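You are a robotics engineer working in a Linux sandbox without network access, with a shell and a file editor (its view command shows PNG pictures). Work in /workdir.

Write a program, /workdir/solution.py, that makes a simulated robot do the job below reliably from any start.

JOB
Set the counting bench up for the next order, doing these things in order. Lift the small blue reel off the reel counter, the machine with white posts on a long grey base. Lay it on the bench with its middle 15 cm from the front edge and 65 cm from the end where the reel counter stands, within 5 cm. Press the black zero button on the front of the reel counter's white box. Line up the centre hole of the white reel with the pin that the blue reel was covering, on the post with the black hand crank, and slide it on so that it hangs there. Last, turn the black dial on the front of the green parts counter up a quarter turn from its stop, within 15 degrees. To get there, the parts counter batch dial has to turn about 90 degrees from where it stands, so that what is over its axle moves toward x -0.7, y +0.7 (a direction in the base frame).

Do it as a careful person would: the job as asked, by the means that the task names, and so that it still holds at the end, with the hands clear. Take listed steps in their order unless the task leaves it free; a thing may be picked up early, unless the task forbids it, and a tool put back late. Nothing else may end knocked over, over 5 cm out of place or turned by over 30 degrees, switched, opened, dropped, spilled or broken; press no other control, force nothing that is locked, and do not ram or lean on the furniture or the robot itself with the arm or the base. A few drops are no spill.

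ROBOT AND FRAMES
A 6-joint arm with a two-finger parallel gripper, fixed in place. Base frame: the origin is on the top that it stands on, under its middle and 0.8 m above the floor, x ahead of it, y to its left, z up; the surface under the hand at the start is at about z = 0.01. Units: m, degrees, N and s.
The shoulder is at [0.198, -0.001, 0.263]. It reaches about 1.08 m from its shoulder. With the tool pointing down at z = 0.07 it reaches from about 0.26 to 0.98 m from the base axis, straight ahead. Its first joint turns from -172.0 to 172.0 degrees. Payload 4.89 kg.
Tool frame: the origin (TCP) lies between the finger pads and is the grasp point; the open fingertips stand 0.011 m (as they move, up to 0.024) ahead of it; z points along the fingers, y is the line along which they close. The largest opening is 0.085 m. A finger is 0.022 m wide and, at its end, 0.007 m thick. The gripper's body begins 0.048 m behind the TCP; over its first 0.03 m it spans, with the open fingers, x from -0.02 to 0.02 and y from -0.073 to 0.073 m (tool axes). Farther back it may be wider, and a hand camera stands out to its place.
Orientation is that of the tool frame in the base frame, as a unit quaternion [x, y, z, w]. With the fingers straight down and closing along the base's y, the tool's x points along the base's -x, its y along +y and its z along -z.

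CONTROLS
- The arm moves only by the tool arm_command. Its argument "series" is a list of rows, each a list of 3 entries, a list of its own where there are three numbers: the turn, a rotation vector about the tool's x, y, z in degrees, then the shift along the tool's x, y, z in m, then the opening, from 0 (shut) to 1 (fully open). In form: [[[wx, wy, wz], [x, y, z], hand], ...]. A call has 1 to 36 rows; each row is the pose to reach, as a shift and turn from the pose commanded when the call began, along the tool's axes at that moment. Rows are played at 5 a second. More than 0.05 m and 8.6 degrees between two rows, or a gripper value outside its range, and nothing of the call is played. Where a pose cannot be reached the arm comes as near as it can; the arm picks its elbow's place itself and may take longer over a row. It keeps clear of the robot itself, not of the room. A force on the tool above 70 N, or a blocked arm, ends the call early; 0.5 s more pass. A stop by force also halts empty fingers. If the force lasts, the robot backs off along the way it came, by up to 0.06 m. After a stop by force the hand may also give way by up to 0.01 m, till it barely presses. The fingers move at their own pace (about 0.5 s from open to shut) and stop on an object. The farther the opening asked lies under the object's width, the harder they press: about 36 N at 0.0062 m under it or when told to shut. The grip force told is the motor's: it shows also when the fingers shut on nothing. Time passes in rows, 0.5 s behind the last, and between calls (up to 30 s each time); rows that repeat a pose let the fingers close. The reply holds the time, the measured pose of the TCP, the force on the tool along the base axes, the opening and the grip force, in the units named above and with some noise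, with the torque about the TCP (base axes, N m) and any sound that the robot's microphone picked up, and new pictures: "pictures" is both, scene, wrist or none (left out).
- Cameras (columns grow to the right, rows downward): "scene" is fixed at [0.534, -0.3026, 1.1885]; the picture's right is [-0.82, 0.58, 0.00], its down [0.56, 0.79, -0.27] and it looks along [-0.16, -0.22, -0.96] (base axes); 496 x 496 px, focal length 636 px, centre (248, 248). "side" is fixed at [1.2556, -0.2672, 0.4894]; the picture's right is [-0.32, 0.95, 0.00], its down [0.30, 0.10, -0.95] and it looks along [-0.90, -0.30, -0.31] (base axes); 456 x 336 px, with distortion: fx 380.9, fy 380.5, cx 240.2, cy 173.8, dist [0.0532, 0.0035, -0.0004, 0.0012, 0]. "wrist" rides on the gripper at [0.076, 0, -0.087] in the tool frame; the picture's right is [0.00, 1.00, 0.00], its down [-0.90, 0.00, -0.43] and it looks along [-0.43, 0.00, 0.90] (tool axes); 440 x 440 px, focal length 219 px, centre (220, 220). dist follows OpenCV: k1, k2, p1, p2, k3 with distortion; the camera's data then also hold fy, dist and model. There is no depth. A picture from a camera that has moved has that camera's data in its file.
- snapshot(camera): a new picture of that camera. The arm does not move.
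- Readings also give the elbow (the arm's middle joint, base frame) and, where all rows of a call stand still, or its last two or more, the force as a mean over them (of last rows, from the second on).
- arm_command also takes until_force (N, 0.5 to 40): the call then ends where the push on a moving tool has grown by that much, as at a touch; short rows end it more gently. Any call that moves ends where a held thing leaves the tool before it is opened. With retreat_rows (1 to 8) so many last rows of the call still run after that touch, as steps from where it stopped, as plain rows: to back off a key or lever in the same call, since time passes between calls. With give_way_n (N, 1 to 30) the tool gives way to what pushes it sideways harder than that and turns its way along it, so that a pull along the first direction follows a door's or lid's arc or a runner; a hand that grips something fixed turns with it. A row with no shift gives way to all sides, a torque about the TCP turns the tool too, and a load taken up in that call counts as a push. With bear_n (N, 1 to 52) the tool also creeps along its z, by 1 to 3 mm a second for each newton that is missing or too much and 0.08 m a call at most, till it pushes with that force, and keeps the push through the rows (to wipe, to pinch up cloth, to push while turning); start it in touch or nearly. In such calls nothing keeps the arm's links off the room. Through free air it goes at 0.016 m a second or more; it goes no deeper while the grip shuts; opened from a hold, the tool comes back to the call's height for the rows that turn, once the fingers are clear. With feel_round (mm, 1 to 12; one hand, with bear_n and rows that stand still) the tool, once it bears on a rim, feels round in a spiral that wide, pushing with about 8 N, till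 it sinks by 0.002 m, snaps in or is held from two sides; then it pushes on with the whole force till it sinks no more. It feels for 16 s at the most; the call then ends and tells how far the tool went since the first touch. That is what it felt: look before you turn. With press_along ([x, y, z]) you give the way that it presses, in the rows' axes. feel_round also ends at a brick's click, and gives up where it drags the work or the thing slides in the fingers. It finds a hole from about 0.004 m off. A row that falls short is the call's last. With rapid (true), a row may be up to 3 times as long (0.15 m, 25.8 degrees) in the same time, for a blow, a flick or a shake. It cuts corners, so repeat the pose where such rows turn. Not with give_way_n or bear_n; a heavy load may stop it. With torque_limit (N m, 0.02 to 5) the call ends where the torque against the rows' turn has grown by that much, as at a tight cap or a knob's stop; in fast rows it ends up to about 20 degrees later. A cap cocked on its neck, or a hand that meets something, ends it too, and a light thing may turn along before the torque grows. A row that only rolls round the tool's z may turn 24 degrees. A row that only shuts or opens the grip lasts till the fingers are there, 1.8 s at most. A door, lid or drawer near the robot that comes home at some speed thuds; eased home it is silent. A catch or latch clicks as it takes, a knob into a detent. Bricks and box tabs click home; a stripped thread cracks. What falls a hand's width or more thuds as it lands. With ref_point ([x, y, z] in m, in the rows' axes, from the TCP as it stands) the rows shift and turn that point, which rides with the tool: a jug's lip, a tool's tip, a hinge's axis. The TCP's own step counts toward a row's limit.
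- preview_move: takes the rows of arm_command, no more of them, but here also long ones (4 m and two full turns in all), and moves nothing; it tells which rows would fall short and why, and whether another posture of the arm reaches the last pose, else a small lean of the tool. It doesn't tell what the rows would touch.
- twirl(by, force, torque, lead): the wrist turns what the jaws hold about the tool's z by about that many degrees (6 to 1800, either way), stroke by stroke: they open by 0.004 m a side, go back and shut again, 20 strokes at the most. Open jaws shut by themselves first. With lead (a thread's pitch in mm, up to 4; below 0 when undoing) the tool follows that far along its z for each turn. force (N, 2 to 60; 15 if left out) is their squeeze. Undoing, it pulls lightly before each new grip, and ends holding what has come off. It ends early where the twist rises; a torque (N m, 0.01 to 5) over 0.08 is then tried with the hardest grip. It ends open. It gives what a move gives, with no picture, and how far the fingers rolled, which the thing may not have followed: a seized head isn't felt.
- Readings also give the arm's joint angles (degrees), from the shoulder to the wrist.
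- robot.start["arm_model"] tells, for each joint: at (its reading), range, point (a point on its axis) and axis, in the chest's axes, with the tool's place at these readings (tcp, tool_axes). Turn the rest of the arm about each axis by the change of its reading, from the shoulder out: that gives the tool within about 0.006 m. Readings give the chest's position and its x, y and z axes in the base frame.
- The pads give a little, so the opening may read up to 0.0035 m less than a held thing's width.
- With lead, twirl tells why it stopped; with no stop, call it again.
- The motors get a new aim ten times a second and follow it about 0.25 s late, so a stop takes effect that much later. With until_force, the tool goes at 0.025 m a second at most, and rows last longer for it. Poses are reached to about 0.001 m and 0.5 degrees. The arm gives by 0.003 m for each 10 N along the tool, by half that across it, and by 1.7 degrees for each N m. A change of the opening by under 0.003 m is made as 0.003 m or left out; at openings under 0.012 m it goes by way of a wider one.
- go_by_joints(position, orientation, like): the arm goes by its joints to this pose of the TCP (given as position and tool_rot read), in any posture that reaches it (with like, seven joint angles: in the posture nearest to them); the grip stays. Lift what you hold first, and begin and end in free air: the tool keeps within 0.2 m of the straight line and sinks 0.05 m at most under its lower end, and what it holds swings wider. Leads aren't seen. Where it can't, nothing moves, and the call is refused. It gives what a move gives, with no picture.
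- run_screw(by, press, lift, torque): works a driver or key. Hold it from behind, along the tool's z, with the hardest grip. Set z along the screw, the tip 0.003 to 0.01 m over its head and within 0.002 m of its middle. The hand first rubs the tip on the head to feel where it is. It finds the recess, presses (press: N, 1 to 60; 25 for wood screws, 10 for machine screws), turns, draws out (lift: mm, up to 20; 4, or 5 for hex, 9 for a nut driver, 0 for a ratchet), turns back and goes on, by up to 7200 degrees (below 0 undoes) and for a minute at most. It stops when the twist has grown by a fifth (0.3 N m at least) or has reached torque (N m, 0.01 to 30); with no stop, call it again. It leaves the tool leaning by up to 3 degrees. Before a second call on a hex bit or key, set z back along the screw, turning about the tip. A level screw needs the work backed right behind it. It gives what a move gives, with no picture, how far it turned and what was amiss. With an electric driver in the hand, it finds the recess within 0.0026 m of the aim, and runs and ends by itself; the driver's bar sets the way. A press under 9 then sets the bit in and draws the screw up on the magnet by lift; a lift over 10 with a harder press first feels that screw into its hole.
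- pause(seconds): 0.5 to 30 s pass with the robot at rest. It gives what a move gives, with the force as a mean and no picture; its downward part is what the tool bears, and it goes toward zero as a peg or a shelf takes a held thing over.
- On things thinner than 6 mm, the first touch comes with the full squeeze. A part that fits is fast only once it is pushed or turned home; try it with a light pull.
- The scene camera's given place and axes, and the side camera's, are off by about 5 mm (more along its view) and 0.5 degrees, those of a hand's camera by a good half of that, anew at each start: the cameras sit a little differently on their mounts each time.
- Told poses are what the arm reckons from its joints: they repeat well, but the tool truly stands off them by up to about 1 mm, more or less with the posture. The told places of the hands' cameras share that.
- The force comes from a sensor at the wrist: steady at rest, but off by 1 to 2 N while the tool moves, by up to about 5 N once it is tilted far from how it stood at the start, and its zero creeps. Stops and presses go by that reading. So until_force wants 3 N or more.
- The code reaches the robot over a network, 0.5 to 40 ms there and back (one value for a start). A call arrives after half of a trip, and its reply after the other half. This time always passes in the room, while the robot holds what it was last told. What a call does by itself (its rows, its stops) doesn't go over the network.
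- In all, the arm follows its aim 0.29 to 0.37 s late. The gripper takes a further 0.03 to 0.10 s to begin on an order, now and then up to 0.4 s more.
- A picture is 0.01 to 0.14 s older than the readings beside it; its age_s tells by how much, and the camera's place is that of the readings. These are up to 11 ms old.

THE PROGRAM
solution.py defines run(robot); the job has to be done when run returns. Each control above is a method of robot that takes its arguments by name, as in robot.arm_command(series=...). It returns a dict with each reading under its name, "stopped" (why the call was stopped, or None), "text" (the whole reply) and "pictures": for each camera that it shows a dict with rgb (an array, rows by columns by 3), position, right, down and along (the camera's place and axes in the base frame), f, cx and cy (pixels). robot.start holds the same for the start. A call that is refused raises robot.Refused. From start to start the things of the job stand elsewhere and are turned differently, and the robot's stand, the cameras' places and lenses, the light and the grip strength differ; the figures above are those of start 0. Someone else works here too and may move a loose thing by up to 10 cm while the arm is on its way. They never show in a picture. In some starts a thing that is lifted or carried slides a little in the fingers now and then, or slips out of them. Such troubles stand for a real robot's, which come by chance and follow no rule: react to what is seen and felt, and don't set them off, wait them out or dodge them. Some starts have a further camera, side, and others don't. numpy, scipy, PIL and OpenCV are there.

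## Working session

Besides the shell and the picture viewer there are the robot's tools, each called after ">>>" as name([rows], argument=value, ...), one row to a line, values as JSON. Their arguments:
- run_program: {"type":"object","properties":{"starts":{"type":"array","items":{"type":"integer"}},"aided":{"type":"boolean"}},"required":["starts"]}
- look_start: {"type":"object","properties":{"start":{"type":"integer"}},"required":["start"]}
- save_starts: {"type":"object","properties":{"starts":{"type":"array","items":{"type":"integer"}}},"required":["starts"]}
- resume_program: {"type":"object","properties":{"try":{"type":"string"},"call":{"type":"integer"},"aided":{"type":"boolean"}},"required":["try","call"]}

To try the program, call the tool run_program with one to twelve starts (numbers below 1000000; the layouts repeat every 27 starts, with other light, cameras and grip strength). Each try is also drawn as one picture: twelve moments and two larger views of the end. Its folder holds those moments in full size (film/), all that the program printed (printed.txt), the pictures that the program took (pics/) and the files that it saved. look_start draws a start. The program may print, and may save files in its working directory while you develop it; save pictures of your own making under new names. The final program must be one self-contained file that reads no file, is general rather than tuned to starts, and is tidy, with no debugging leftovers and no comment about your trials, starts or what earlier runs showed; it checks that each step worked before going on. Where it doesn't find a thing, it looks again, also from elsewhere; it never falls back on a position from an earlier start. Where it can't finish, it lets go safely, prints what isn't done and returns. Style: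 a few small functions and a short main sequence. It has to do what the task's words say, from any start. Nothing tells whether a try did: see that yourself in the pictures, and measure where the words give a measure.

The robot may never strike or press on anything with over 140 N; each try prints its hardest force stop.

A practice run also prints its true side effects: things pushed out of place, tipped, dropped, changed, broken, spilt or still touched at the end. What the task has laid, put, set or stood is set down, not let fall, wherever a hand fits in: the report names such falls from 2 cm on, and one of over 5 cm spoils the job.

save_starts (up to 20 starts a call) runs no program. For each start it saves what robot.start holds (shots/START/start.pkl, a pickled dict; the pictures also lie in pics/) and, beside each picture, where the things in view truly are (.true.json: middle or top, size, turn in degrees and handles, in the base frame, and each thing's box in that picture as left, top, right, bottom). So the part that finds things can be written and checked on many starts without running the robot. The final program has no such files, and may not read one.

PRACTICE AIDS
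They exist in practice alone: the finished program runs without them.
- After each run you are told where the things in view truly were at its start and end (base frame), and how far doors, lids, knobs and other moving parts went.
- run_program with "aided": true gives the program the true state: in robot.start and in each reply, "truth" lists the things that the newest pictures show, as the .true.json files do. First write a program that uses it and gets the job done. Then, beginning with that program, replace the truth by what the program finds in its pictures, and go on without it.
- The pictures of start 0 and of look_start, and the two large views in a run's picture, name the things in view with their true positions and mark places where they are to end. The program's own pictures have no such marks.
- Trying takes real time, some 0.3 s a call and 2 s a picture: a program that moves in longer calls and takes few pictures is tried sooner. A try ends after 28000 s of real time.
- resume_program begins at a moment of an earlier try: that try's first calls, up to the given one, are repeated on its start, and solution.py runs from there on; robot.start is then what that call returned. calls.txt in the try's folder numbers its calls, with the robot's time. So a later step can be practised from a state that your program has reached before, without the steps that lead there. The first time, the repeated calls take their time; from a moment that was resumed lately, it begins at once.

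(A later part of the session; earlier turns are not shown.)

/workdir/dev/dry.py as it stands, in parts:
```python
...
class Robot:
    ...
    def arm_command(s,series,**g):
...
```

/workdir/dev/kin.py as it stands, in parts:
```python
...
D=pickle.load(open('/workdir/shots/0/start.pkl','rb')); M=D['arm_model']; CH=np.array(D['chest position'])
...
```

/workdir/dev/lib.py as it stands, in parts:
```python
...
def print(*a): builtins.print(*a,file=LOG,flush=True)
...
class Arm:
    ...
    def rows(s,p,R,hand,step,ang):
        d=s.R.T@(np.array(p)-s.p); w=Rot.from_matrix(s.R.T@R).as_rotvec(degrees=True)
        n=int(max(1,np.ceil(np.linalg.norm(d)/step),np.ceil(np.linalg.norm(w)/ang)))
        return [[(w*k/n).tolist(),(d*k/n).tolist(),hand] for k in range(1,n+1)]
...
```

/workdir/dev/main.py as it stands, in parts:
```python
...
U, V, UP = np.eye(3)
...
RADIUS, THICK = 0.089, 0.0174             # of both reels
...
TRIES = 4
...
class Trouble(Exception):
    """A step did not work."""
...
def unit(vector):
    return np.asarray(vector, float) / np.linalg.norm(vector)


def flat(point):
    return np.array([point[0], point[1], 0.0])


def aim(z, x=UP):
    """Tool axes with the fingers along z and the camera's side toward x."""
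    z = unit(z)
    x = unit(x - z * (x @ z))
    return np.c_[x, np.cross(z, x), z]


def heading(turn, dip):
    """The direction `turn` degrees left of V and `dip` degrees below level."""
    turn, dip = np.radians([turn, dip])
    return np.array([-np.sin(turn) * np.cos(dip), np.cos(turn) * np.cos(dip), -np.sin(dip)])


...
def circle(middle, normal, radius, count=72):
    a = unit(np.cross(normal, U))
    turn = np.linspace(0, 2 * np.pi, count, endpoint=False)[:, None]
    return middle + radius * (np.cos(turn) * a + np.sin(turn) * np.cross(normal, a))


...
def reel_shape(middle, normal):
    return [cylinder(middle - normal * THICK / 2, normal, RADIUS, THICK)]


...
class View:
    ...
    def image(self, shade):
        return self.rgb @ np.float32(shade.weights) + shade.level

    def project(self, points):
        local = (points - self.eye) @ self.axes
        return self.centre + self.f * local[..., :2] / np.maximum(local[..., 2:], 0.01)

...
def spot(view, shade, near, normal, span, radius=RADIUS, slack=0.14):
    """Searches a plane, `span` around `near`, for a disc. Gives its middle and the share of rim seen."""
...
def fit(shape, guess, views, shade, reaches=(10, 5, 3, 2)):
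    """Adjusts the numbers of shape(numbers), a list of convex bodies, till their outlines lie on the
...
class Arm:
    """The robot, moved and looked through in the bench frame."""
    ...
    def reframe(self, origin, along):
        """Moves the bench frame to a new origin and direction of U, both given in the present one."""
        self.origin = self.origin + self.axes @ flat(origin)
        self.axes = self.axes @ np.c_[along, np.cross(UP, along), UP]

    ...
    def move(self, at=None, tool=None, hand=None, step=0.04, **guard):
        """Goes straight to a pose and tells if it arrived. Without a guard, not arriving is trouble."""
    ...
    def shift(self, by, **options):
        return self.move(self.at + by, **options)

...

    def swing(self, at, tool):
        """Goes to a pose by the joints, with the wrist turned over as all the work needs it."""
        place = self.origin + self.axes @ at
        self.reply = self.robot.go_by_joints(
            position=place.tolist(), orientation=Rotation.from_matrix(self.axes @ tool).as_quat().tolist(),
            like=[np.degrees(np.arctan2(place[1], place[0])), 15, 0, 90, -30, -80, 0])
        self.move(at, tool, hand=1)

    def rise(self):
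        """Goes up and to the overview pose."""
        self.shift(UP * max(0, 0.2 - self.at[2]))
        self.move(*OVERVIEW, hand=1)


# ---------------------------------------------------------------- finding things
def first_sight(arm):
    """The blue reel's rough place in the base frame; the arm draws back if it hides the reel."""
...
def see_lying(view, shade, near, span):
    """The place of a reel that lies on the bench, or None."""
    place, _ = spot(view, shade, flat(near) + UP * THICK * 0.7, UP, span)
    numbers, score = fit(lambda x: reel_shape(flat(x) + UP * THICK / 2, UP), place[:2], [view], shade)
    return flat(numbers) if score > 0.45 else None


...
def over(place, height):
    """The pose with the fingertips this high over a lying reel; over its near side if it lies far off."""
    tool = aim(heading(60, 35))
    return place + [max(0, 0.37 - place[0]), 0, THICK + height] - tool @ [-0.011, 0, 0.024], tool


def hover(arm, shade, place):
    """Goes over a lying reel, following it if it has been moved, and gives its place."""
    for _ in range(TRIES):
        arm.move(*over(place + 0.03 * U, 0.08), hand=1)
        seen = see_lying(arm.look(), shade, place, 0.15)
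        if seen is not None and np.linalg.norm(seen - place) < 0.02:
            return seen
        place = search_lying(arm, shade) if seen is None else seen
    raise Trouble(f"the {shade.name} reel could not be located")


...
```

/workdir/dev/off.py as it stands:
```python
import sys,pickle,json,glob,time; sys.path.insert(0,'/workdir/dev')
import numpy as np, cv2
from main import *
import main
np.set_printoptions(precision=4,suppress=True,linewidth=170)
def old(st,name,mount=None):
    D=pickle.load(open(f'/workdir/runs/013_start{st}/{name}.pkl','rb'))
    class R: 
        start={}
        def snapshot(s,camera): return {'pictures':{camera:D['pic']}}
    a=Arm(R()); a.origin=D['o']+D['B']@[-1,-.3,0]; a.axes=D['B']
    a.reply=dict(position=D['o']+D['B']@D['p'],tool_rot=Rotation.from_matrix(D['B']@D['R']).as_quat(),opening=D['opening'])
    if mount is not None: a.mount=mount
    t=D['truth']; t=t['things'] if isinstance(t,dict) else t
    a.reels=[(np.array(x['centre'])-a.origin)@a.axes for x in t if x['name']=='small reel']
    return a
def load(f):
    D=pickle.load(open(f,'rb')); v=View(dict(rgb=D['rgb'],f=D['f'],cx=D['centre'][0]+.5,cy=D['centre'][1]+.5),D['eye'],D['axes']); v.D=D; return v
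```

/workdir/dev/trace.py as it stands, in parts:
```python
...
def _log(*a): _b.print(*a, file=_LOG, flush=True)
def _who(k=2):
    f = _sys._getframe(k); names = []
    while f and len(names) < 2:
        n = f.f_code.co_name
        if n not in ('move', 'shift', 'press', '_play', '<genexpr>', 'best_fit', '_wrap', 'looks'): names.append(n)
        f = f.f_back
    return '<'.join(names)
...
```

View /tmp/g.png

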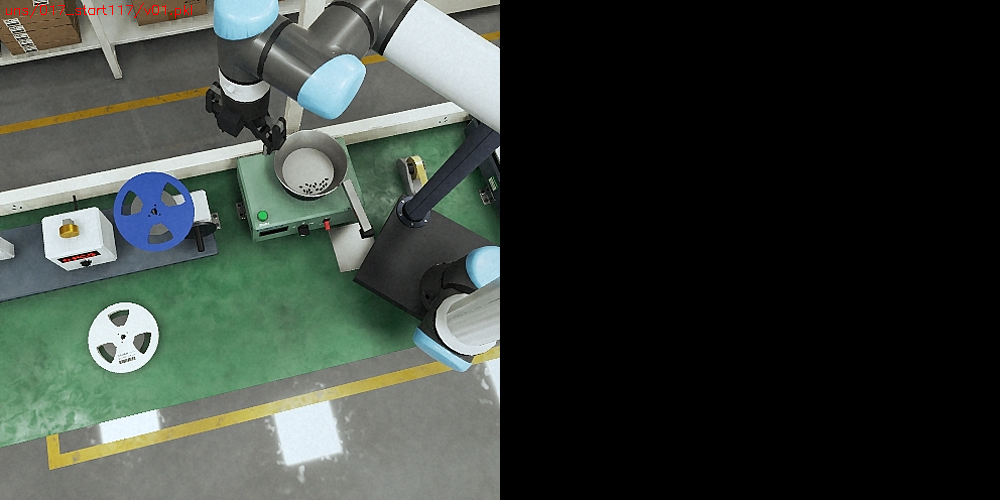

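```bash
cd /workdir && cat dev/kin.py; cat dev/dry.py | head -80; python3 - <<'EOF'
import pickle,glob,numpy as np
np.set_printoptions(precision=3,suppress=True)
for s in range(0,40):
    try: D=pickle.load(open(f'shots/{s}/start.pkl','rb'))
    except Exception as e: continue
    print(s,D['position'],np.round(D['tool_rot'],2),D['joint angles'])
EOF
```

```text
import numpy as np, pickle
from scipy.spatial.transform import Rotation as Rot
from scipy.optimize import least_squares
D=pickle.load(open('/workdir/shots/0/start.pkl','rb')); M=D['arm_model']; CH=np.array(D['chest position'])
IDX=[0,1,3,4,5,6]
AT=np.array(M['at'])[IDX]; RNG=np.array(M['range'])[IDX]; PT=np.array(M['point'])[IDX]+CH; AX=np.array(M['axis'])[IDX]
AX/=np.linalg.norm(AX,axis=1)[:,None]
TCP=np.array(M['tcp'])+CH; TR=Rot.from_matrix(np.array(M['tool_axes']).T).as_matrix()
def fk(q,links=False):
    R=np.eye(3); t=np.zeros(3); pts=[]
    for i in range(6):
        pts.append(R@PT[i]+t)
        Ri=Rot.from_rotvec(AX[i]*np.radians(q[i]-AT[i])).as_matrix()
        t=t+R@(PT[i]-Ri@PT[i]); R=R@Ri
    return (R@TCP+t,R@TR,pts) if links else (R@TCP+t,R@TR)
def ik(p,R,q0):
    def res(q):
        a,B=fk(q); return np.r_[(a-p)*5,Rot.from_matrix(B@R.T).as_rotvec()]
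    s=least_squares(res,q0,method='lm'); return s.x,np.linalg.norm(s.fun)
STANDS={'A':((0.141,-0.283),135),'B':((0.071,-0.283),135),'C':((0.106,-0.318),135),'D':((0.3,-0.1),180)}
def frame(st):
    o,y=STANDS[st]; return np.array([*o,0.]),Rot.from_euler('z',y,degrees=True).as_matrix()
def aim(z,x):
    z=np.array(z,float);z/=np.linalg.norm(z); x=np.array(x,float); x=x-z*(x@z); x/=np.linalg.norm(x); return np.c_[x,np.cross(z,x),z]
def solve(st,p,R,q0=None):
    o,B=frame(st); P=o+B@np.array(p); RR=B@R
    best=None
    for q6 in (-90,0,90):
        q=np.array([np.degrees(np.arctan2(P[1],P[0]-.06))-15,20,90,110,90,q6]) if q0 is None else q0
        q,e=ik(P,RR,q)
        q[5]=(q[5]+180)%360-180
        if best is None or e<best[1]-1e-4: best=(q,e)
    q,e=best
    _,_,pts=fk(q,True)
    return q,e,[B.T@(x-o) for x in pts]
if __name__=='__main__':
    np.set_printoptions(precision=3,suppress=True,linewidth=150)
    for name,p,z,x in [('down white',(-.52,-.12,.01),(0,0,-1),(1,0,0)),('btn',(-.62,.07,.07),(-.3,.8,-.5),(0,0,1)),('hang0',(-.4,.11,.295),(0,1,0),(1,0,0)),('hang yaw',(-.4,.11,.295),(-.42,.9,0),(1,0,0)),('hang pitch',(-.325,.11,.22),(0,.9,-.42),(0,0,1)),('dial30',(-.045,.05,.065),(0,.87,-.5),(0,0,1)),('dial45',(-.045,.05,.065),(0,.7,-.7),(0,0,1)),('dial0',(-.045,.05,.065),(0,1,0),(0,0,1))]:
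        for st in STANDS:
            q,e,pts=solve(st,p,aim(z,x)); print(name,st,q.round(0),round(e,4),'w1',pts[3],'w2',pts[4])
"""Kinematic dry run of main.py on the four stands with the finders stubbed."""
import sys; sys.path.insert(0,'/workdir/dev')
import coll as C, numpy as np, main as M
from scipy.spatial.transform import Rotation as Rot
def who():
    f=sys._getframe(2)
    while f.f_code.co_name in('move','shift','play'): f=f.f_back
    return '%s:%d'%(f.f_code.co_name,f.f_lineno)
REP={}
class Robot:
    class Refused(Exception): pass
    def __init__(s,st):
        s.st=st; s.o,s.B=C.frame(st); s.start=None; s.op=.085
    def put(s,p,R,stop=None):
        s.p,s.R=p,R; return dict(position=p,tool_rot=Rot.from_matrix(R).as_quat(),opening=s.op,stopped=stop,heard='click')
    def arm_command(s,series,**g):
        w=who(); assert len(series)<=36,(w,len(series))
        for t,d,h in series:
            p=s.p+s.R@d; R=s.R@Rot.from_rotvec(t,degrees=True).as_matrix(); s.op=max(.017,.085*h)
            try: q=C.branch(s.st,s.B.T@(p-s.o),s.B.T@R,True)
            except AssertionError: q=None
            e=REP.setdefault(w,dict(m=(999,''),c=(9,''),q5=0))
            if q is None: e['m']=(-99,'far '+s.st); continue
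            m=np.minimum(q-C.RNG[:,0],C.RNG[:,1]-q); e['m']=min(e['m'],(round(m.min()),'q%d %s'%(m.argmin()+1,s.st)))
            t,d=C.clear(s.st,q,.085*h,EXTRA,1); e['c']=min(e['c'],(d,t+' '+s.st))
            if abs(q[5])>60 and q[5]<0: e['q5']=max(e['q5'],-q[4])
        return s.put(p,R,'force' if g.get('until_force') in(3,4) else None)
EXTRA={}
def looks_all(arm,near,stations):
    for _ in M.looks(arm,near,stations): pass
def go(st,white):
    r=Robot(st); a=M.Arm(r); a.origin=r.o+r.B@[-1,-.3,0]; a.axes=r.B
    a.reply=r.put(a.origin+r.B@[.7,0,.25],r.B@M.aim(M.heading(90,45))); M.Arm.look=lambda s,c='wrist':None
    state={'white':np.array([*white,0.]),'blue':np.array([.67,.038,0]),'dial':-70}
    L0=M.looks
    def looks(arm,near,stations):
        for _ in L0(arm,near,stations): pass
        for v in L0(arm,near,stations): yield v; return
    M.looks=looks
    M.spot=lambda v,sh,near,*k:(near,1)
    def fit(shape,guess,*k):
        g=np.array(guess,float); n=sys._getframe(2).f_code.co_name if sys._getframe(1).f_code.co_name=='<genexpr>' else ''
        if len(g)==5: g=np.array([.6,.419,.244,0,-.344])
        if len(g)==4 and g[0]>.9: g[3]=state['dial']; state['dial']=20
        return g,1
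    M.fit=fit; M.best_fit=lambda sh,gs,*k:fit(sh,gs[0])
    def see(v,sh,near,span):
        return state[sh.name] if span>.3 else near
    M.see_lying=see; M.measure_hold=lambda a,h:h
    EXTRA.clear(); EXTRA['blue']=[(-.489,.035,.21),(-.311,.2,.28)]
    T0=M.take_from_post
    def tfp(*k): EXTRA.clear(); return T0(*k)
    M.take_from_post=tfp
    post=np.array([.6,.42,.25]); M.lay_blue(a,post); state['blue']=M.GOAL
    M.find_hub(a,post); hub=np.array([.6,.462,.22]); M.press_zero(a,hub); M.hang_white(a,hub); EXTRA['white']=[(-.489,.14,.13),(-.311,.16,.31)]; M.turn_dial(a,hub); M.check_blue(a)
    M.looks=L0; M.take_from_post=T0
for st in 'ABCD': go(st,eval(sys.argv[1]) if len(sys.argv)>1 else (.42,.27))
for w,e in REP.items():
    if e['m'][0]<15 or e['c'][0]<.025 or e['q5']>140: print('%-22s'%w,e['m'],e['c'][1],'q5 %.0f'%e['q5'])
0 [0.1892, -0.5783, 0.4281] [ 0.  1. -0.  0.] [-90.5, 11.5, 0.0, 79.9, 91.5, 90.0, -90.5]
1 [0.3162, -0.3923, 0.49] [0. 1. 0. 0.] [-73.5, -5.5, 0.0, 88.7, 83.3, 90.0, -73.5]
2 [0.6121, -0.1917, 0.4219] [0. 1. 0. 0.] [-32.4, 10.4, 0.0, 82.1, 92.5, 90.0, -32.4]
3 [0.4637, -0.3194, 0.434] [0. 1. 0. 0.] [-53.5, 0.7, 0.0, 91.0, 91.7, 90.0, -53.5]
4 [0.6216, 0.1377, 0.3711] [0. 1. 0. 0.] [0.3, 10.3, 0.0, 89.8, 100.2, 90.0, 0.4]
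5 [-0.0114, -0.4742, 0.4746] [ 0.  1.  0. -0.] [-114.8, -4.1, 0.0, 89.8, 85.7, 90.0, -114.8]
6 [0.4727, -0.4397, 0.4098] [ 0.  1. -0.  0.] [-59.7, 13.1, 0.0, 80.5, 93.7, 90.0, -59.7]
7 [0.0719, -0.5286, 0.4708] [-0.  1.  0.  0.] [-103.4, 2.7, 0.0, 83.6, 86.3, 90.0, -103.4]
8 [0.1271, 0.056, 0.3526] [-0.17  0.93 -0.22 -0.25] [13.2, -41.2, 0.0, 129.5, 56.1, 113.0, -0.9]
9 [0.2467, -0.5029, 0.4398] [ 0.  1. -0.  0.] [-84.1, 3.7, 0.0, 87.1, 90.9, 90.0, -84.0]
10 [0.2513, -0.3658, 0.4882] [0. 1. 0. 0.] [-81.4, -13.4, 0.0, 95.5, 82.2, 90.0, -81.4]
11 [0.1863, -0.4213, 0.4137] [0. 1. 0. 0.] [-91.1, -9.8, 0.0, 103.6, 93.8, 90.0, -91.1]
12 [0.2038, -0.5786, 0.3958] [0. 1. 0. 0.] [-89.0, 12.4, 0.0, 83.5, 95.9, 90.0, -89.1]
13 [0.0115, -0.56, 0.4138] [0. 1. 0. 0.] [-108.7, 7.5, 0.0, 86.7, 94.2, 90.0, -108.7]
14 [0.4238, -0.4112, 0.3939] [ 0.  1. -0.  0.] [-62.7, 5.9, 0.0, 91.4, 97.4, 90.0, -62.6]
15 [0.2523, -0.4015, 0.4537] [0. 1. 0. 0.] [-81.9, -9.1, 0.0, 97.2, 88.1, 90.0, -81.9]
16 [0.1984, -0.4603, 0.4108] [0. 1. 0. 0.] [-89.5, -3.9, 0.0, 98.9, 95.0, 90.0, -89.5]
17 [0.2239, -0.5139, 0.4424] [0. 1. 0. 0.] [-86.7, 4.1, 0.0, 86.3, 90.4, 90.0, -86.7]
18 [0.6214, 0.1378, 0.3713] [0. 1. 0. 0.] [0.4, 10.3, 0.0, 89.8, 100.2, 90.0, 0.4]
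19 [0.4994, -0.1799, 0.4572] [0. 1. 0. 0.] [-38.6, -4.9, 0.0, 93.0, 88.2, 90.0, -38.7]
20 [0.4424, -0.1787, 0.4558] [ 0.  1. -0.  0.] [-43.5, -12.4, 0.0, 99.5, 87.2, 90.1, -43.5]
21 [0.3447, -0.3522, 0.4008] [0. 1. 0. 0.] [-68.3, -7.7, 0.0, 103.7, 96.0, 90.0, -68.3]
22 [0.0637, -0.5723, 0.4115] [0. 1. 0. 0.] [-103.2, 8.8, 0.0, 85.4, 94.3, 90.0, -103.1]
23 [0.3972, -0.1943, 0.447] [-0.  1.  0. -0.] [-50.0, -17.1, 0.0, 104.2, 86.9, 90.1, -50.1]
24 [0.5272, -0.1918, 0.4853] [ 0.  1. -0.  0.] [-37.7, -0.5, 0.0, 84.7, 84.3, 90.0, -37.7]
25 [0.4604, -0.2485, 0.429] [0. 1. 0. 0.] [-48.3, -5.4, 0.0, 97.6, 92.2, 90.0, -48.4]
26 [0.3408, -0.3998, 0.4416] [-0.  1. -0.  0.] [-70.8, -3.0, 0.0, 93.6, 90.7, 90.0, -70.9]
27 [0.4072, -0.3873, 0.3921] [0. 1. 0. 0.] [-63.1, 1.9, 0.0, 95.9, 97.8, 89.9, -63.0]
28 [0.4747, -0.312, 0.4873] [ 0.  1. -0.  0.] [-51.9, 1.5, 0.0, 82.5, 84.1, 90.0, -51.9]
29 [0.3899, -0.198, 0.4299] [ 0.  1. -0. -0.] [-51.2, -17.9, 0.0, 107.3, 89.3, 90.2, -51.2]
30 [0.2572, -0.4856, 0.4842] [0. 1. 0. 0.] [-82.7, 2.2, 0.0, 82.1, 84.3, 90.0, -82.7]
31 [0.2977, -0.4048, 0.4484] [0. 1. 0. 0.] [-76.1, -5.6, 0.0, 95.0, 89.3, 90.0, -76.2]
32 [0.1037, -0.4839, 0.4735] [ 0.  1. -0.  0.] [-100.9, -3.3, 0.0, 89.1, 85.9, 90.0, -100.8]
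33 [0.402, -0.3318, 0.4857] [0. 1. 0. 0.] [-60.5, -4.4, 0.0, 88.3, 83.9, 90.0, -60.4]
34 [0.1499, -0.5401, 0.4134] [0. 1. 0. 0.] [-94.7, 5.4, 0.0, 89.1, 94.5, 90.0, -94.7]
35 [0.1271, 0.0563, 0.3528] [-0.17  0.93 -0.22 -0.25] [13.2, -41.3, 0.0, 129.5, 56.2, 113.0, -0.9]
36 [0.1719, -0.4041, 0.4542] [0. 1. 0. 0.] [-93.2, -12.8, 0.0, 100.1, 87.3, 90.0, -93.1]
37 [0.4086, -0.2447, 0.4848] [0. 1. 0. 0.] [-53.5, -11.6, 0.0, 94.6, 83.1, 89.8, -53.4]
38 [0.6216, 0.1366, 0.3708] [0. 1. 0. 0.] [0.3, 10.3, 0.0, 89.8, 100.2, 90.0, 0.3]
39 [-0.0039, -0.4841, 0.4435] [-0.  1.  0.  0.] [-113.5, -3.1, 0.0, 93.3, 90.3, 90.0, -113.5]
```

```bash
cd /workdir && cat > dev/sw.py <<'EOF'
import sys; sys.path.insert(0,'/workdir/dev')
import numpy as np, pickle, kin as K, main as M
np.set_printoptions(precision=3,suppress=True,linewidth=170)
def path(q0,q1):
    P=np.array([K.fk(q0+(q1-q0)*t)[0] for t in np.linspace(0,1,41)])
    a,b=P[0],P[-1]; d=b-a; s=np.clip((P-a)@d/max(d@d,1e-9),0,1)
    return np.linalg.norm(P-(a+s[:,None]*d),axis=1).max(), min(a[2],b[2])-P[:,2].min(), P[:,2].min(), np.linalg.norm(P-(a+np.linspace(0,1,41)[:,None]*d),axis=1).max()
def target(blue,at=(0.15,-0.25,0.4),tool=None):
    u=M.unit(-M.flat(blue)); B=np.c_[u,np.cross(M.UP,u),M.UP]; p=M.flat(blue)+B@np.array(at); R=B@(M.aim(M.heading(105,45)) if tool is None else tool)
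    q,e=K.ik(p,R,np.array([np.degrees(np.arctan2(p[1],p[0])),15,90,-30,-80,0.])); return q,e,p,B
if __name__=='__main__':
    import json
    for s in list(range(0,27))+[117]:
        if s==117: q0=np.array([-95,3,85,88,90,-95.]); blue=np.array([.305,-.69,0])
        else:
            D=pickle.load(open(f'shots/{s}/start.pkl','rb')); q0=np.array(D['joint angles'])[K.IDX]
            import glob; T=json.load(open(glob.glob(f'shots/{s}/pics/*scene.true.json')[0])); T=T['things'] if isinstance(T,dict) else T
            blue=np.array(max([t['centre'] for t in T if t['name']=='small reel'],key=lambda c:c[2]))
        q,e,p,B=target(blue); print(s,q0,q.round(),np.array(path(q0,q)))
EOF
python3 dev/sw.py
```

```text
0 [-90.5  11.5  79.9  91.5  90.  -90.5] [-60.  11.  85. -40. -81.  -9.] [0.184 0.    0.4   0.276]
1 [-73.5  -5.5  88.7  83.3  90.  -73.5] [-65.   7.  89. -39. -81.  -9.] [0.27  0.    0.4   0.273]
2 [-32.4  10.4  82.1  92.5  90.  -32.4] [-65.   7.  89. -39. -81.  -9.] [0.163 0.    0.4   0.273]
3 [-53.5   0.7  91.   91.7  90.  -53.5] [-64.  13.  82. -40. -81.  -9.] [0.236 0.    0.4   0.28 ]
4 [  0.3  10.3  89.8 100.2  90.    0.4] [-65.   7.  89. -39. -81.  -9.] [0.215 0.006 0.365 0.285]
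5 [-114.8   -4.1   89.8   85.7   90.  -114.8] [-65.   7.  89. -39. -81.  -9.] [0.187 0.    0.4   0.265]
6 [-59.7  13.1  80.5  93.7  90.  -59.7] [-65.   7.  89. -39. -81.  -9.] [0.272 0.    0.4   0.275]
7 [-103.4    2.7   83.6   86.3   90.  -103.4] [-64.  13.  82. -40. -81.  -9.] [0.187 0.    0.4   0.266]
8 [ 13.2 -41.2 129.5  56.1 113.   -0.9] [ -9.   9.  87. -39. -85.  -5.] [0.37  0.    0.353 0.377]
9 [-84.1   3.7  87.1  90.9  90.  -84. ] [-64.  13.  82. -40. -81.  -9.] [0.209 0.    0.4   0.27 ]
10 [-81.4 -13.4  95.5  82.2  90.  -81.4] [-64.  13.  82. -40. -81.  -9.] [0.26  0.    0.4   0.268]
11 [-91.1  -9.8 103.6  93.8  90.  -91.1] [-65.   7.  89. -39. -81.  -9.] [0.198 0.    0.4   0.266]
12 [-89.   12.4  83.5  95.9  90.  -89.1] [-65.   7.  89. -39. -81.  -9.] [0.188 0.008 0.388 0.278]
13 [-108.7    7.5   86.7   94.2   90.  -108.7] [-60.  11.  85. -40. -81.  -9.] [0.166 0.    0.4   0.275]
14 [-62.7   5.9  91.4  97.4  90.  -62.6] [-65.   7.  89. -39. -81.  -9.] [0.269 0.008 0.387 0.275]
15 [-81.9  -9.1  97.2  88.1  90.  -81.9] [-65.   7.  89. -39. -81.  -9.] [0.238 0.    0.4   0.27 ]
16 [-89.5  -3.9  98.9  95.   90.  -89.5] [-65.   7.  89. -39. -81.  -9.] [0.194 0.    0.4   0.269]
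17 [-86.7   4.1  86.3  90.4  90.  -86.7] [-65.   7.  89. -39. -81.  -9.] [0.207 0.    0.4   0.273]
18 [  0.4  10.3  89.8 100.2  90.    0.4] [-65.   7.  89. -39. -81.  -9.] [0.215 0.006 0.365 0.285]
19 [-38.6  -4.9  93.   88.2  90.  -38.7] [-64.  13.  82. -40. -81.  -9.] [0.202 0.    0.4   0.29 ]
20 [-43.5 -12.4  99.5  87.2  90.1 -43.5] [-60.  11.  85. -40. -81.  -9.] [0.234 0.    0.4   0.29 ]
21 [-68.3  -7.7 103.7  96.   90.  -68.3] [-65.   7.  89. -39. -81.  -9.] [0.27  0.006 0.394 0.276]
22 [-103.2    8.8   85.4   94.3   90.  -103.1] [-60.  11.  85. -40. -81.  -9.] [0.167 0.    0.4   0.275]
23 [-50.  -17.1 104.2  86.9  90.1 -50.1] [-64.  13.  82. -40. -81.  -9.] [0.258 0.    0.4   0.294]
24 [-37.7  -0.5  84.7  84.3  90.  -37.7] [-64.  13.  82. -40. -81.  -9.] [0.176 0.    0.4   0.286]
25 [-48.3  -5.4  97.6  92.2  90.  -48.4] [-65.   7.  89. -39. -81.  -9.] [0.22  0.    0.4   0.282]
26 [-70.8  -3.   93.6  90.7  90.  -70.9] [-65.   7.  89. -39. -81.  -9.] [0.262 0.    0.4   0.274]
117 [-95.   3.  85.  88.  90. -95.] [-64.  14.  81. -41. -81.  -9.] [0.193 0.    0.4   0.267]
```

>>> save_starts(starts=[117])

```text
shots/117: start.pkl, pics/000_scene.true.json, pics/000_wrist.true.json, pics/000_side.true.json
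```

```bash
cd /workdir && cp dev/main.py solution.py && cat >> solution.py <<'EOF'

def run(robot):
    arm = Arm(robot)
    blue = first_sight(arm)
    arm.reframe(blue, unit(-flat(blue)))
    at, tool = np.array([0.15, -0.25, 0.4]), aim(heading(105, 45))
    home, down = arm.at, arm.tool
    q0 = arm.reply["joint angles"]
    rng = np.random.default_rng(1)
    def attempt(name, a, t):
        t0 = arm.reply["time_s"]
        try:
            arm.swing(a, t)
        except robot.Refused as e:
            print(name, "REFUSED", e); return False
        print(name, "ok %.1f s" % (arm.reply["time_s"] - t0), arm.reply["joint angles"])
        for k in range(4):
            try:
                p = arm.origin + arm.axes @ (home + UP * 0.03 * k)
                arm.reply = robot.go_by_joints(position=p.tolist(), orientation=Rotation.from_matrix(arm.axes @ down).as_quat().tolist(), like=list(q0))
                break
            except robot.Refused as e:
                print("   back refused")
        else:
            raise SystemExit
        arm.move(home, down)
        return True
    attempt("same1", at, tool); attempt("same2", at, tool)
    for k in range(4):
        attempt("target%d" % k, at + rng.uniform(-.01, .01, 3), tool)
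    for k in range(4):
        arm.move(home + (at + 0.08 * UP - home) * (k + 1) / 4, down)
        attempt("part%d" % k, at, tool)
EOF
```

```text
(no output)
```

>>> run_program(starts=[117])

```text
start 117: the program ran to its end; ended at 101 s after 42 calls; force stops 0; side effects: none; picture: runs/019_start117/film.png
truly, at the start (base frame, m): small reel middle [0.305, -0.685, 0.244], turned -45.0 degrees; counting bench top [0.106, -0.318, 0.0], turned 135.0 degrees; reel counter zero button middle [0.48, -0.822, 0.07], slid to -0.0 (shut 0.0, open 0.004); small reel middle [0.581, -0.645, 0.009], turned 138.0 degrees; reel counter take-up spindle pin top [0.301, -0.689, 0.225], turned 135.0 degrees; parts counter batch dial middle [0.096, -0.391, 0.065], turned to -0.0 degrees (shut 0.0, open 140.0); parts counter start button middle [0.142, -0.495, 0.128], slid to -0.0 (shut 0.0, open 0.004); reel counter crank middle [0.257, -0.62, 0.087], turned to -0.0 degrees (shut 0.0, open 360.0)
truly, at the end (base frame, m): small reel middle [0.305, -0.685, 0.244], turned -45.0 degrees; counting bench top [0.106, -0.318, 0.0], turned 135.0 degrees; reel counter zero button middle [0.48, -0.822, 0.07], slid to -0.0 (shut 0.0, open 0.004); small reel middle [0.581, -0.645, 0.009], turned 138.0 degrees; reel counter take-up spindle pin top [0.301, -0.689, 0.225], turned 135.0 degrees; parts counter batch dial middle [0.096, -0.391, 0.065], turned to -0.0 degrees (shut 0.0, open 140.0); parts counter start button middle [0.142, -0.495, 0.128], slid to -0.0 (shut 0.0, open 0.004); reel counter crank middle [0.257, -0.62, 0.087], turned to -0.0 degrees (shut 0.0, open 360.0)
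truly, parts that move: reel counter zero button slides from 0 (shut) to 4 (open) mm: -0 at the start, -0 to -0 on the way, -0 at the end; parts counter batch dial turns from 0 (shut) to 140 (open) degrees: -0 at the start, -0 to -0 on the way, -0 at the end; parts counter start button slides from 0 (shut) to 4 (open) mm: -0 at the start, -0 to -0 on the way, -0 at the end; reel counter crank turns from 0 (shut) to 360 (open) degrees: -0 at the start, -0 to -0 on the way, -0 at the end
same1 REFUSED it found no way there; nothing moved
same2 ok 5.5 s [-64.1, 14.9, 0.0, 79.9, -41.1, -81.0, -9.1]
target0 ok 5.1 s [-65.3, 14.5, 0.0, 81.4, -39.9, -80.2, -9.8]
target1 ok 5.1 s [-63.5, 13.7, 0.0, 81.5, -40.3, -81.5, -8.5]
target2 ok 5.2 s [-63.8, 14.1, 0.0, 80.8, -41.0, -81.3, -8.8]
target3 ok 5.2 s [-64.6, 15.8, 0.0, 78.5, -41.5, -81.0, -9.4]
part0 ok 5.1 s [-64.1, 14.8, 0.0, 80.2, -40.6, -81.0, -9.1]
part1 ok 5.1 s [-64.0, 14.7, 0.0, 80.2, -40.5, -81.0, -8.9]
part2 ok 5.3 s [-64.0, 14.9, 0.0, 79.8, -41.0, -81.1, -9.1]
part3 ok 5.1 s [-63.8, 15.0, 0.0, 79.7, -41.0, -81.6, -8.7]
```

```bash
cd /workdir && grep -n "LOOK.*hover" runs/017_start116/log.txt; cat > dev/ov.py <<'EOF'
from off import *
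ims=[]
for f,sh,near in eval(sys.argv[1]):
    v=load(f); sh=getattr(main,sh); place,_=spot(v,sh,flat(near)+UP*THICK*.7,UP,.15)
    n,sc=fit(lambda x:reel_shape(flat(x)+UP*THICK/2,UP),place[:2],[v],sh); print(f,n,sc)
    im=cv2.resize(v.rgb.astype(np.uint8)[:,:,::-1],None,fx=1.2,fy=1.2); g=cv2.resize(np.uint8((v.image(sh)+100).clip(0,255)),None,fx=1.2,fy=1.2); g=cv2.cvtColor(g,cv2.COLOR_GRAY2BGR)
    h=cv2.convexHull(((v.project(reel_shape(flat(n)+UP*THICK/2,UP)[0])+.5)*1.2-.5).astype(np.float32))[:,0]
    for p in h[::2]: cv2.circle(g,tuple(np.int32(p.round())),1,(0,0,255),-1)
    ims.append(np.vstack([im,g]))
cv2.imwrite('/tmp/g.png',np.hstack(ims))
EOF
python3 dev/ov.py "[('runs/017_start116/v18.pkl','WHITE',(.44,.2)),('runs/017_start116/v21.pkl','WHITE',(.44,.04)),('runs/017_start116/v11.pkl','BLUE',(.65,.15))]"
```

```text
40:   LOOK v08 hover<slide
49:   LOOK v09 hover<slide
78:   LOOK v15 hover<slide
84:   LOOK v16 search_lying<hover
88:   LOOK v17 hover<slide
97:   LOOK v18 hover<slide
runs/017_start116/v18.pkl [0.4405 0.0391] 0.48333333333333334
runs/017_start116/v21.pkl [ 0.59 -0.11] 0.0
runs/017_start116/v11.pkl [0.6505 0.149 ] 0.45
```

```bash
cd /workdir && python3 dev/ov.py "[('runs/017_start116/v15.pkl','WHITE',(.44,.2)),('runs/017_start116/v18.pkl','WHITE',(.44,.04)),('runs/017_start116/v09.pkl','BLUE',(.65,.15))]"
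```

```text
runs/017_start116/v15.pkl [0.4441 0.2008] 0.45
runs/017_start116/v18.pkl [0.4405 0.0391] 0.48333333333333334
runs/017_start116/v09.pkl [0.65   0.1501] 0.6916666666666667
```

View /tmp/g.png

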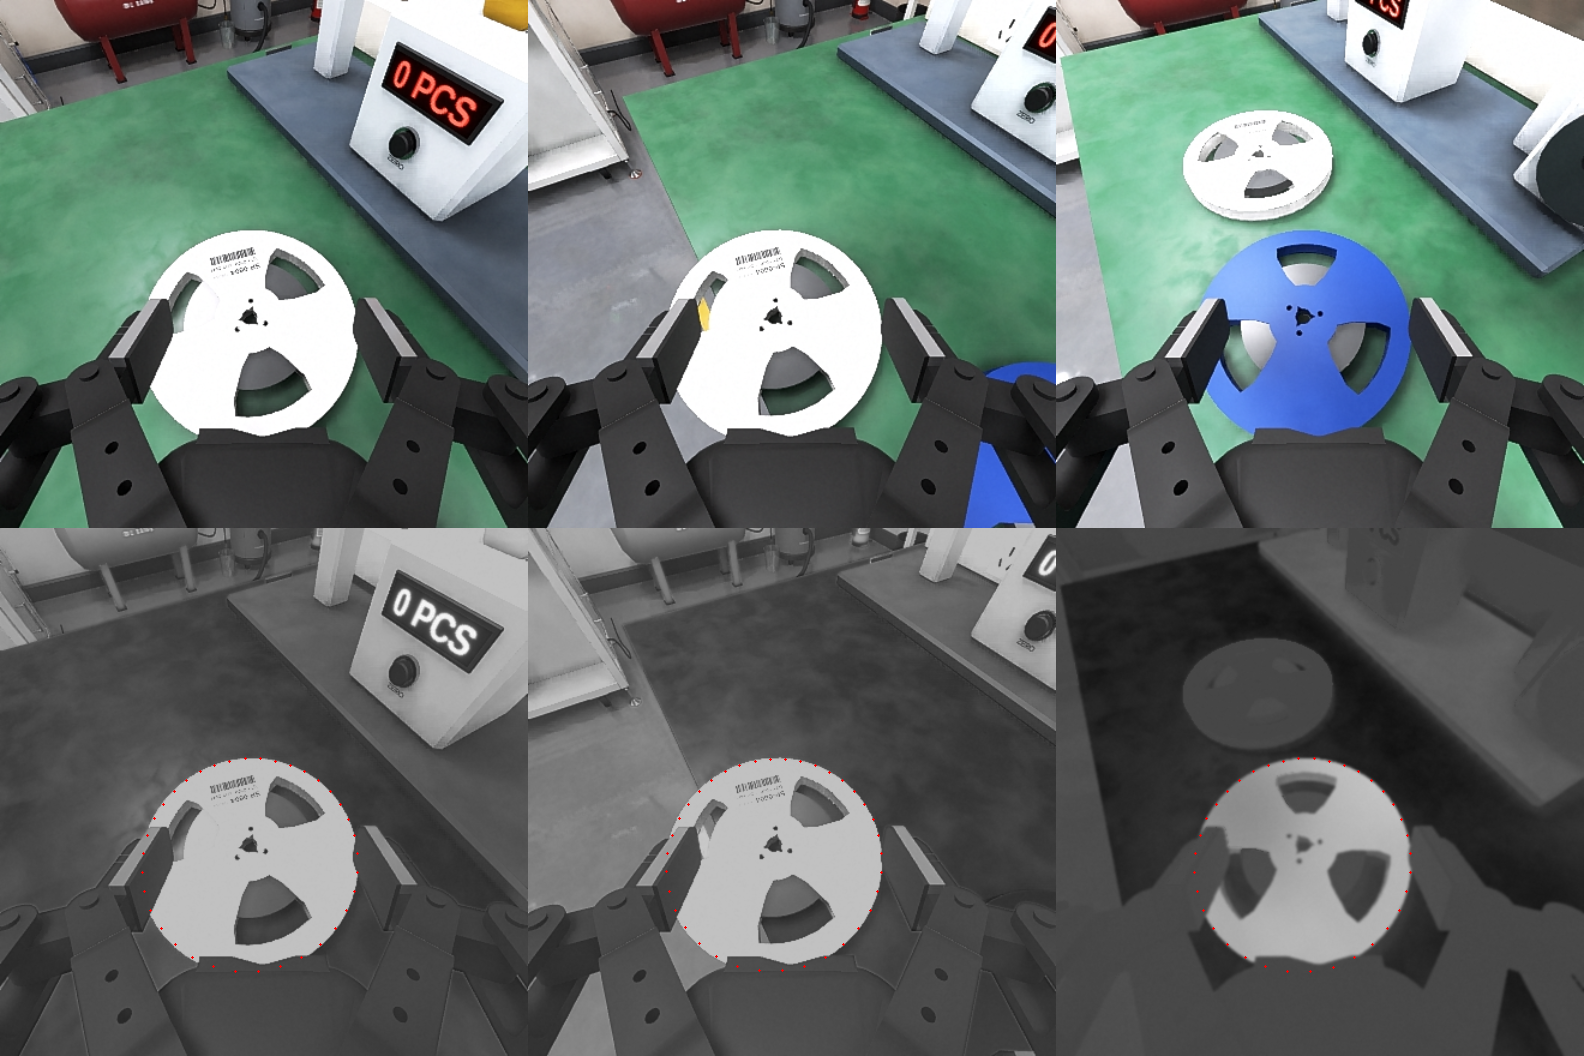

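```bash
cd /workdir && python3 - <<'EOF'
p='dev/main.py'; s=open(p).read()
old=s[s.index('    def swing(self, at, tool):'):s.index('    def rise(self):')]
new='''    def swing(self, at, tool):
        """Goes to a pose by the joints, with the wrist turned over as all the work needs it."""
        place = self.origin + self.axes @ at
        for _ in range(TRIES + 1):
            try:
                self.reply = self.robot.go_by_joints(
                    position=place.tolist(), orientation=Rotation.from_matrix(self.axes @ tool).as_quat().tolist(),
                    like=[np.degrees(np.arctan2(place[1], place[0])), 15, 0, 90, -30, -80, 0])
                return self.move(at, tool, hand=1)
            except self.robot.Refused:
                self.shift((at + 0.08 * UP - self.at) / 3)
        raise Trouble("the wrist could not be turned over")

'''
s=s.replace(old,new)
s=s.replace('arm.move(*over(place + 0.03 * U, 0.08), hand=1)','arm.move(*over(place + 0.03 * U, 0.11), hand=1)')
s=s.replace('return flat(numbers) if score > 0.45 else None','return flat(numbers) if score > 0.4 else None')
open(p,'w').write(s)
EOF
cat > dev/inject.py <<'EOF'

# ================= fault injection (dev only) =================
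_VAR = {}
_run0 = run
def run(robot):
    me = min(_POS, key=lambda s: np.linalg.norm(np.array(_POS[s]) - robot.start['position']))
    kind, *arg = _PLAN[me]; _b.print('INJECT', me, kind, arg); _VAR.update(kind=kind, arg=arg, done=False)
    _run0(robot)
_mh0 = measure_hold
def measure_hold(arm, hold):
    r = _mh0(arm, hold)
    if _VAR['kind'] == 'hold' and not _VAR['done']:
        _VAR['done'] = True; r = r + np.array(_VAR['arg'][0]) / 1000 @ arm.tool
    return r
_play1 = Arm.play
def _playi(self, rows, **g):
    if _VAR['kind'] == 'drop' and not _VAR['done'] and self.holding and self.hand == 0:
        which, call, share = _VAR['arg']
        names = []; f = _sys._getframe(1)
        while f: names.append(f.f_code.co_name); f = f.f_back
        if which in names:
            _VAR['n'] = _VAR.get('n', 0) + 1
            if _VAR['n'] == call:
                _VAR['done'] = True; k = int(len(rows) * share)
                self.robot.arm_command(series=[[*r.tolist(), 0.45 if k <= i < k + 5 else 0] for i, r in enumerate(list(rows) + [rows[-1]] * 8)])
                self.reply = self.robot.pause(seconds=1); _log('   DROPPED', self.reply.get('heard'), self.reply['opening']); rows = [np.zeros((2, 3))]
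    _play1(self, rows, **g)
Arm.play = _playi
EOF
cat > dev/mkinj.py <<'EOF'
import sys,pickle
plan=eval(sys.argv[1]); pos={s:list(pickle.load(open(f'/workdir/shots/{s}/start.pkl','rb'))['position']) for s in plan}
pos={s:[float(x) for x in p] for s,p in pos.items()}
open('/workdir/solution.py','w').write(''.join(open('/workdir/dev/'+f).read() for f in('main.py','trace.py','inject.py'))+f'\n_PLAN={plan!r}\n_POS={pos!r}\n')
EOF
sed -i "s/('move', 'shift', 'press', '_play',/('move', 'shift', 'press', '_playi', '_play',/" dev/trace.py
python3 dev/mkinj.py "{0:('hold',(0,0,5)),1:('hold',(0,0,-9)),2:('hold',(7,0,0)),3:('drop','lay_blue',2,0.15),5:('drop','lay_blue',3,0.3),6:('drop','thread',1,0.8)}"; tail -3 solution.py
```

```text
_PLAN={0: ('hold', (0, 0, 5)), 1: ('hold', (0, 0, -9)), 2: ('hold', (7, 0, 0)), 3: ('drop', 'lay_blue', 2, 0.15), 5: ('drop', 'lay_blue', 3, 0.3), 6: ('drop', 'thread', 1, 0.8)}
_POS={0: [0.1892, -0.5783, 0.4281], 1: [0.3162, -0.3923, 0.49], 2: [0.6121, -0.1917, 0.4219], 3: [0.4637, -0.3194, 0.434], 5: [-0.0114, -0.4742, 0.4746], 6: [0.4727, -0.4397, 0.4098]}
```

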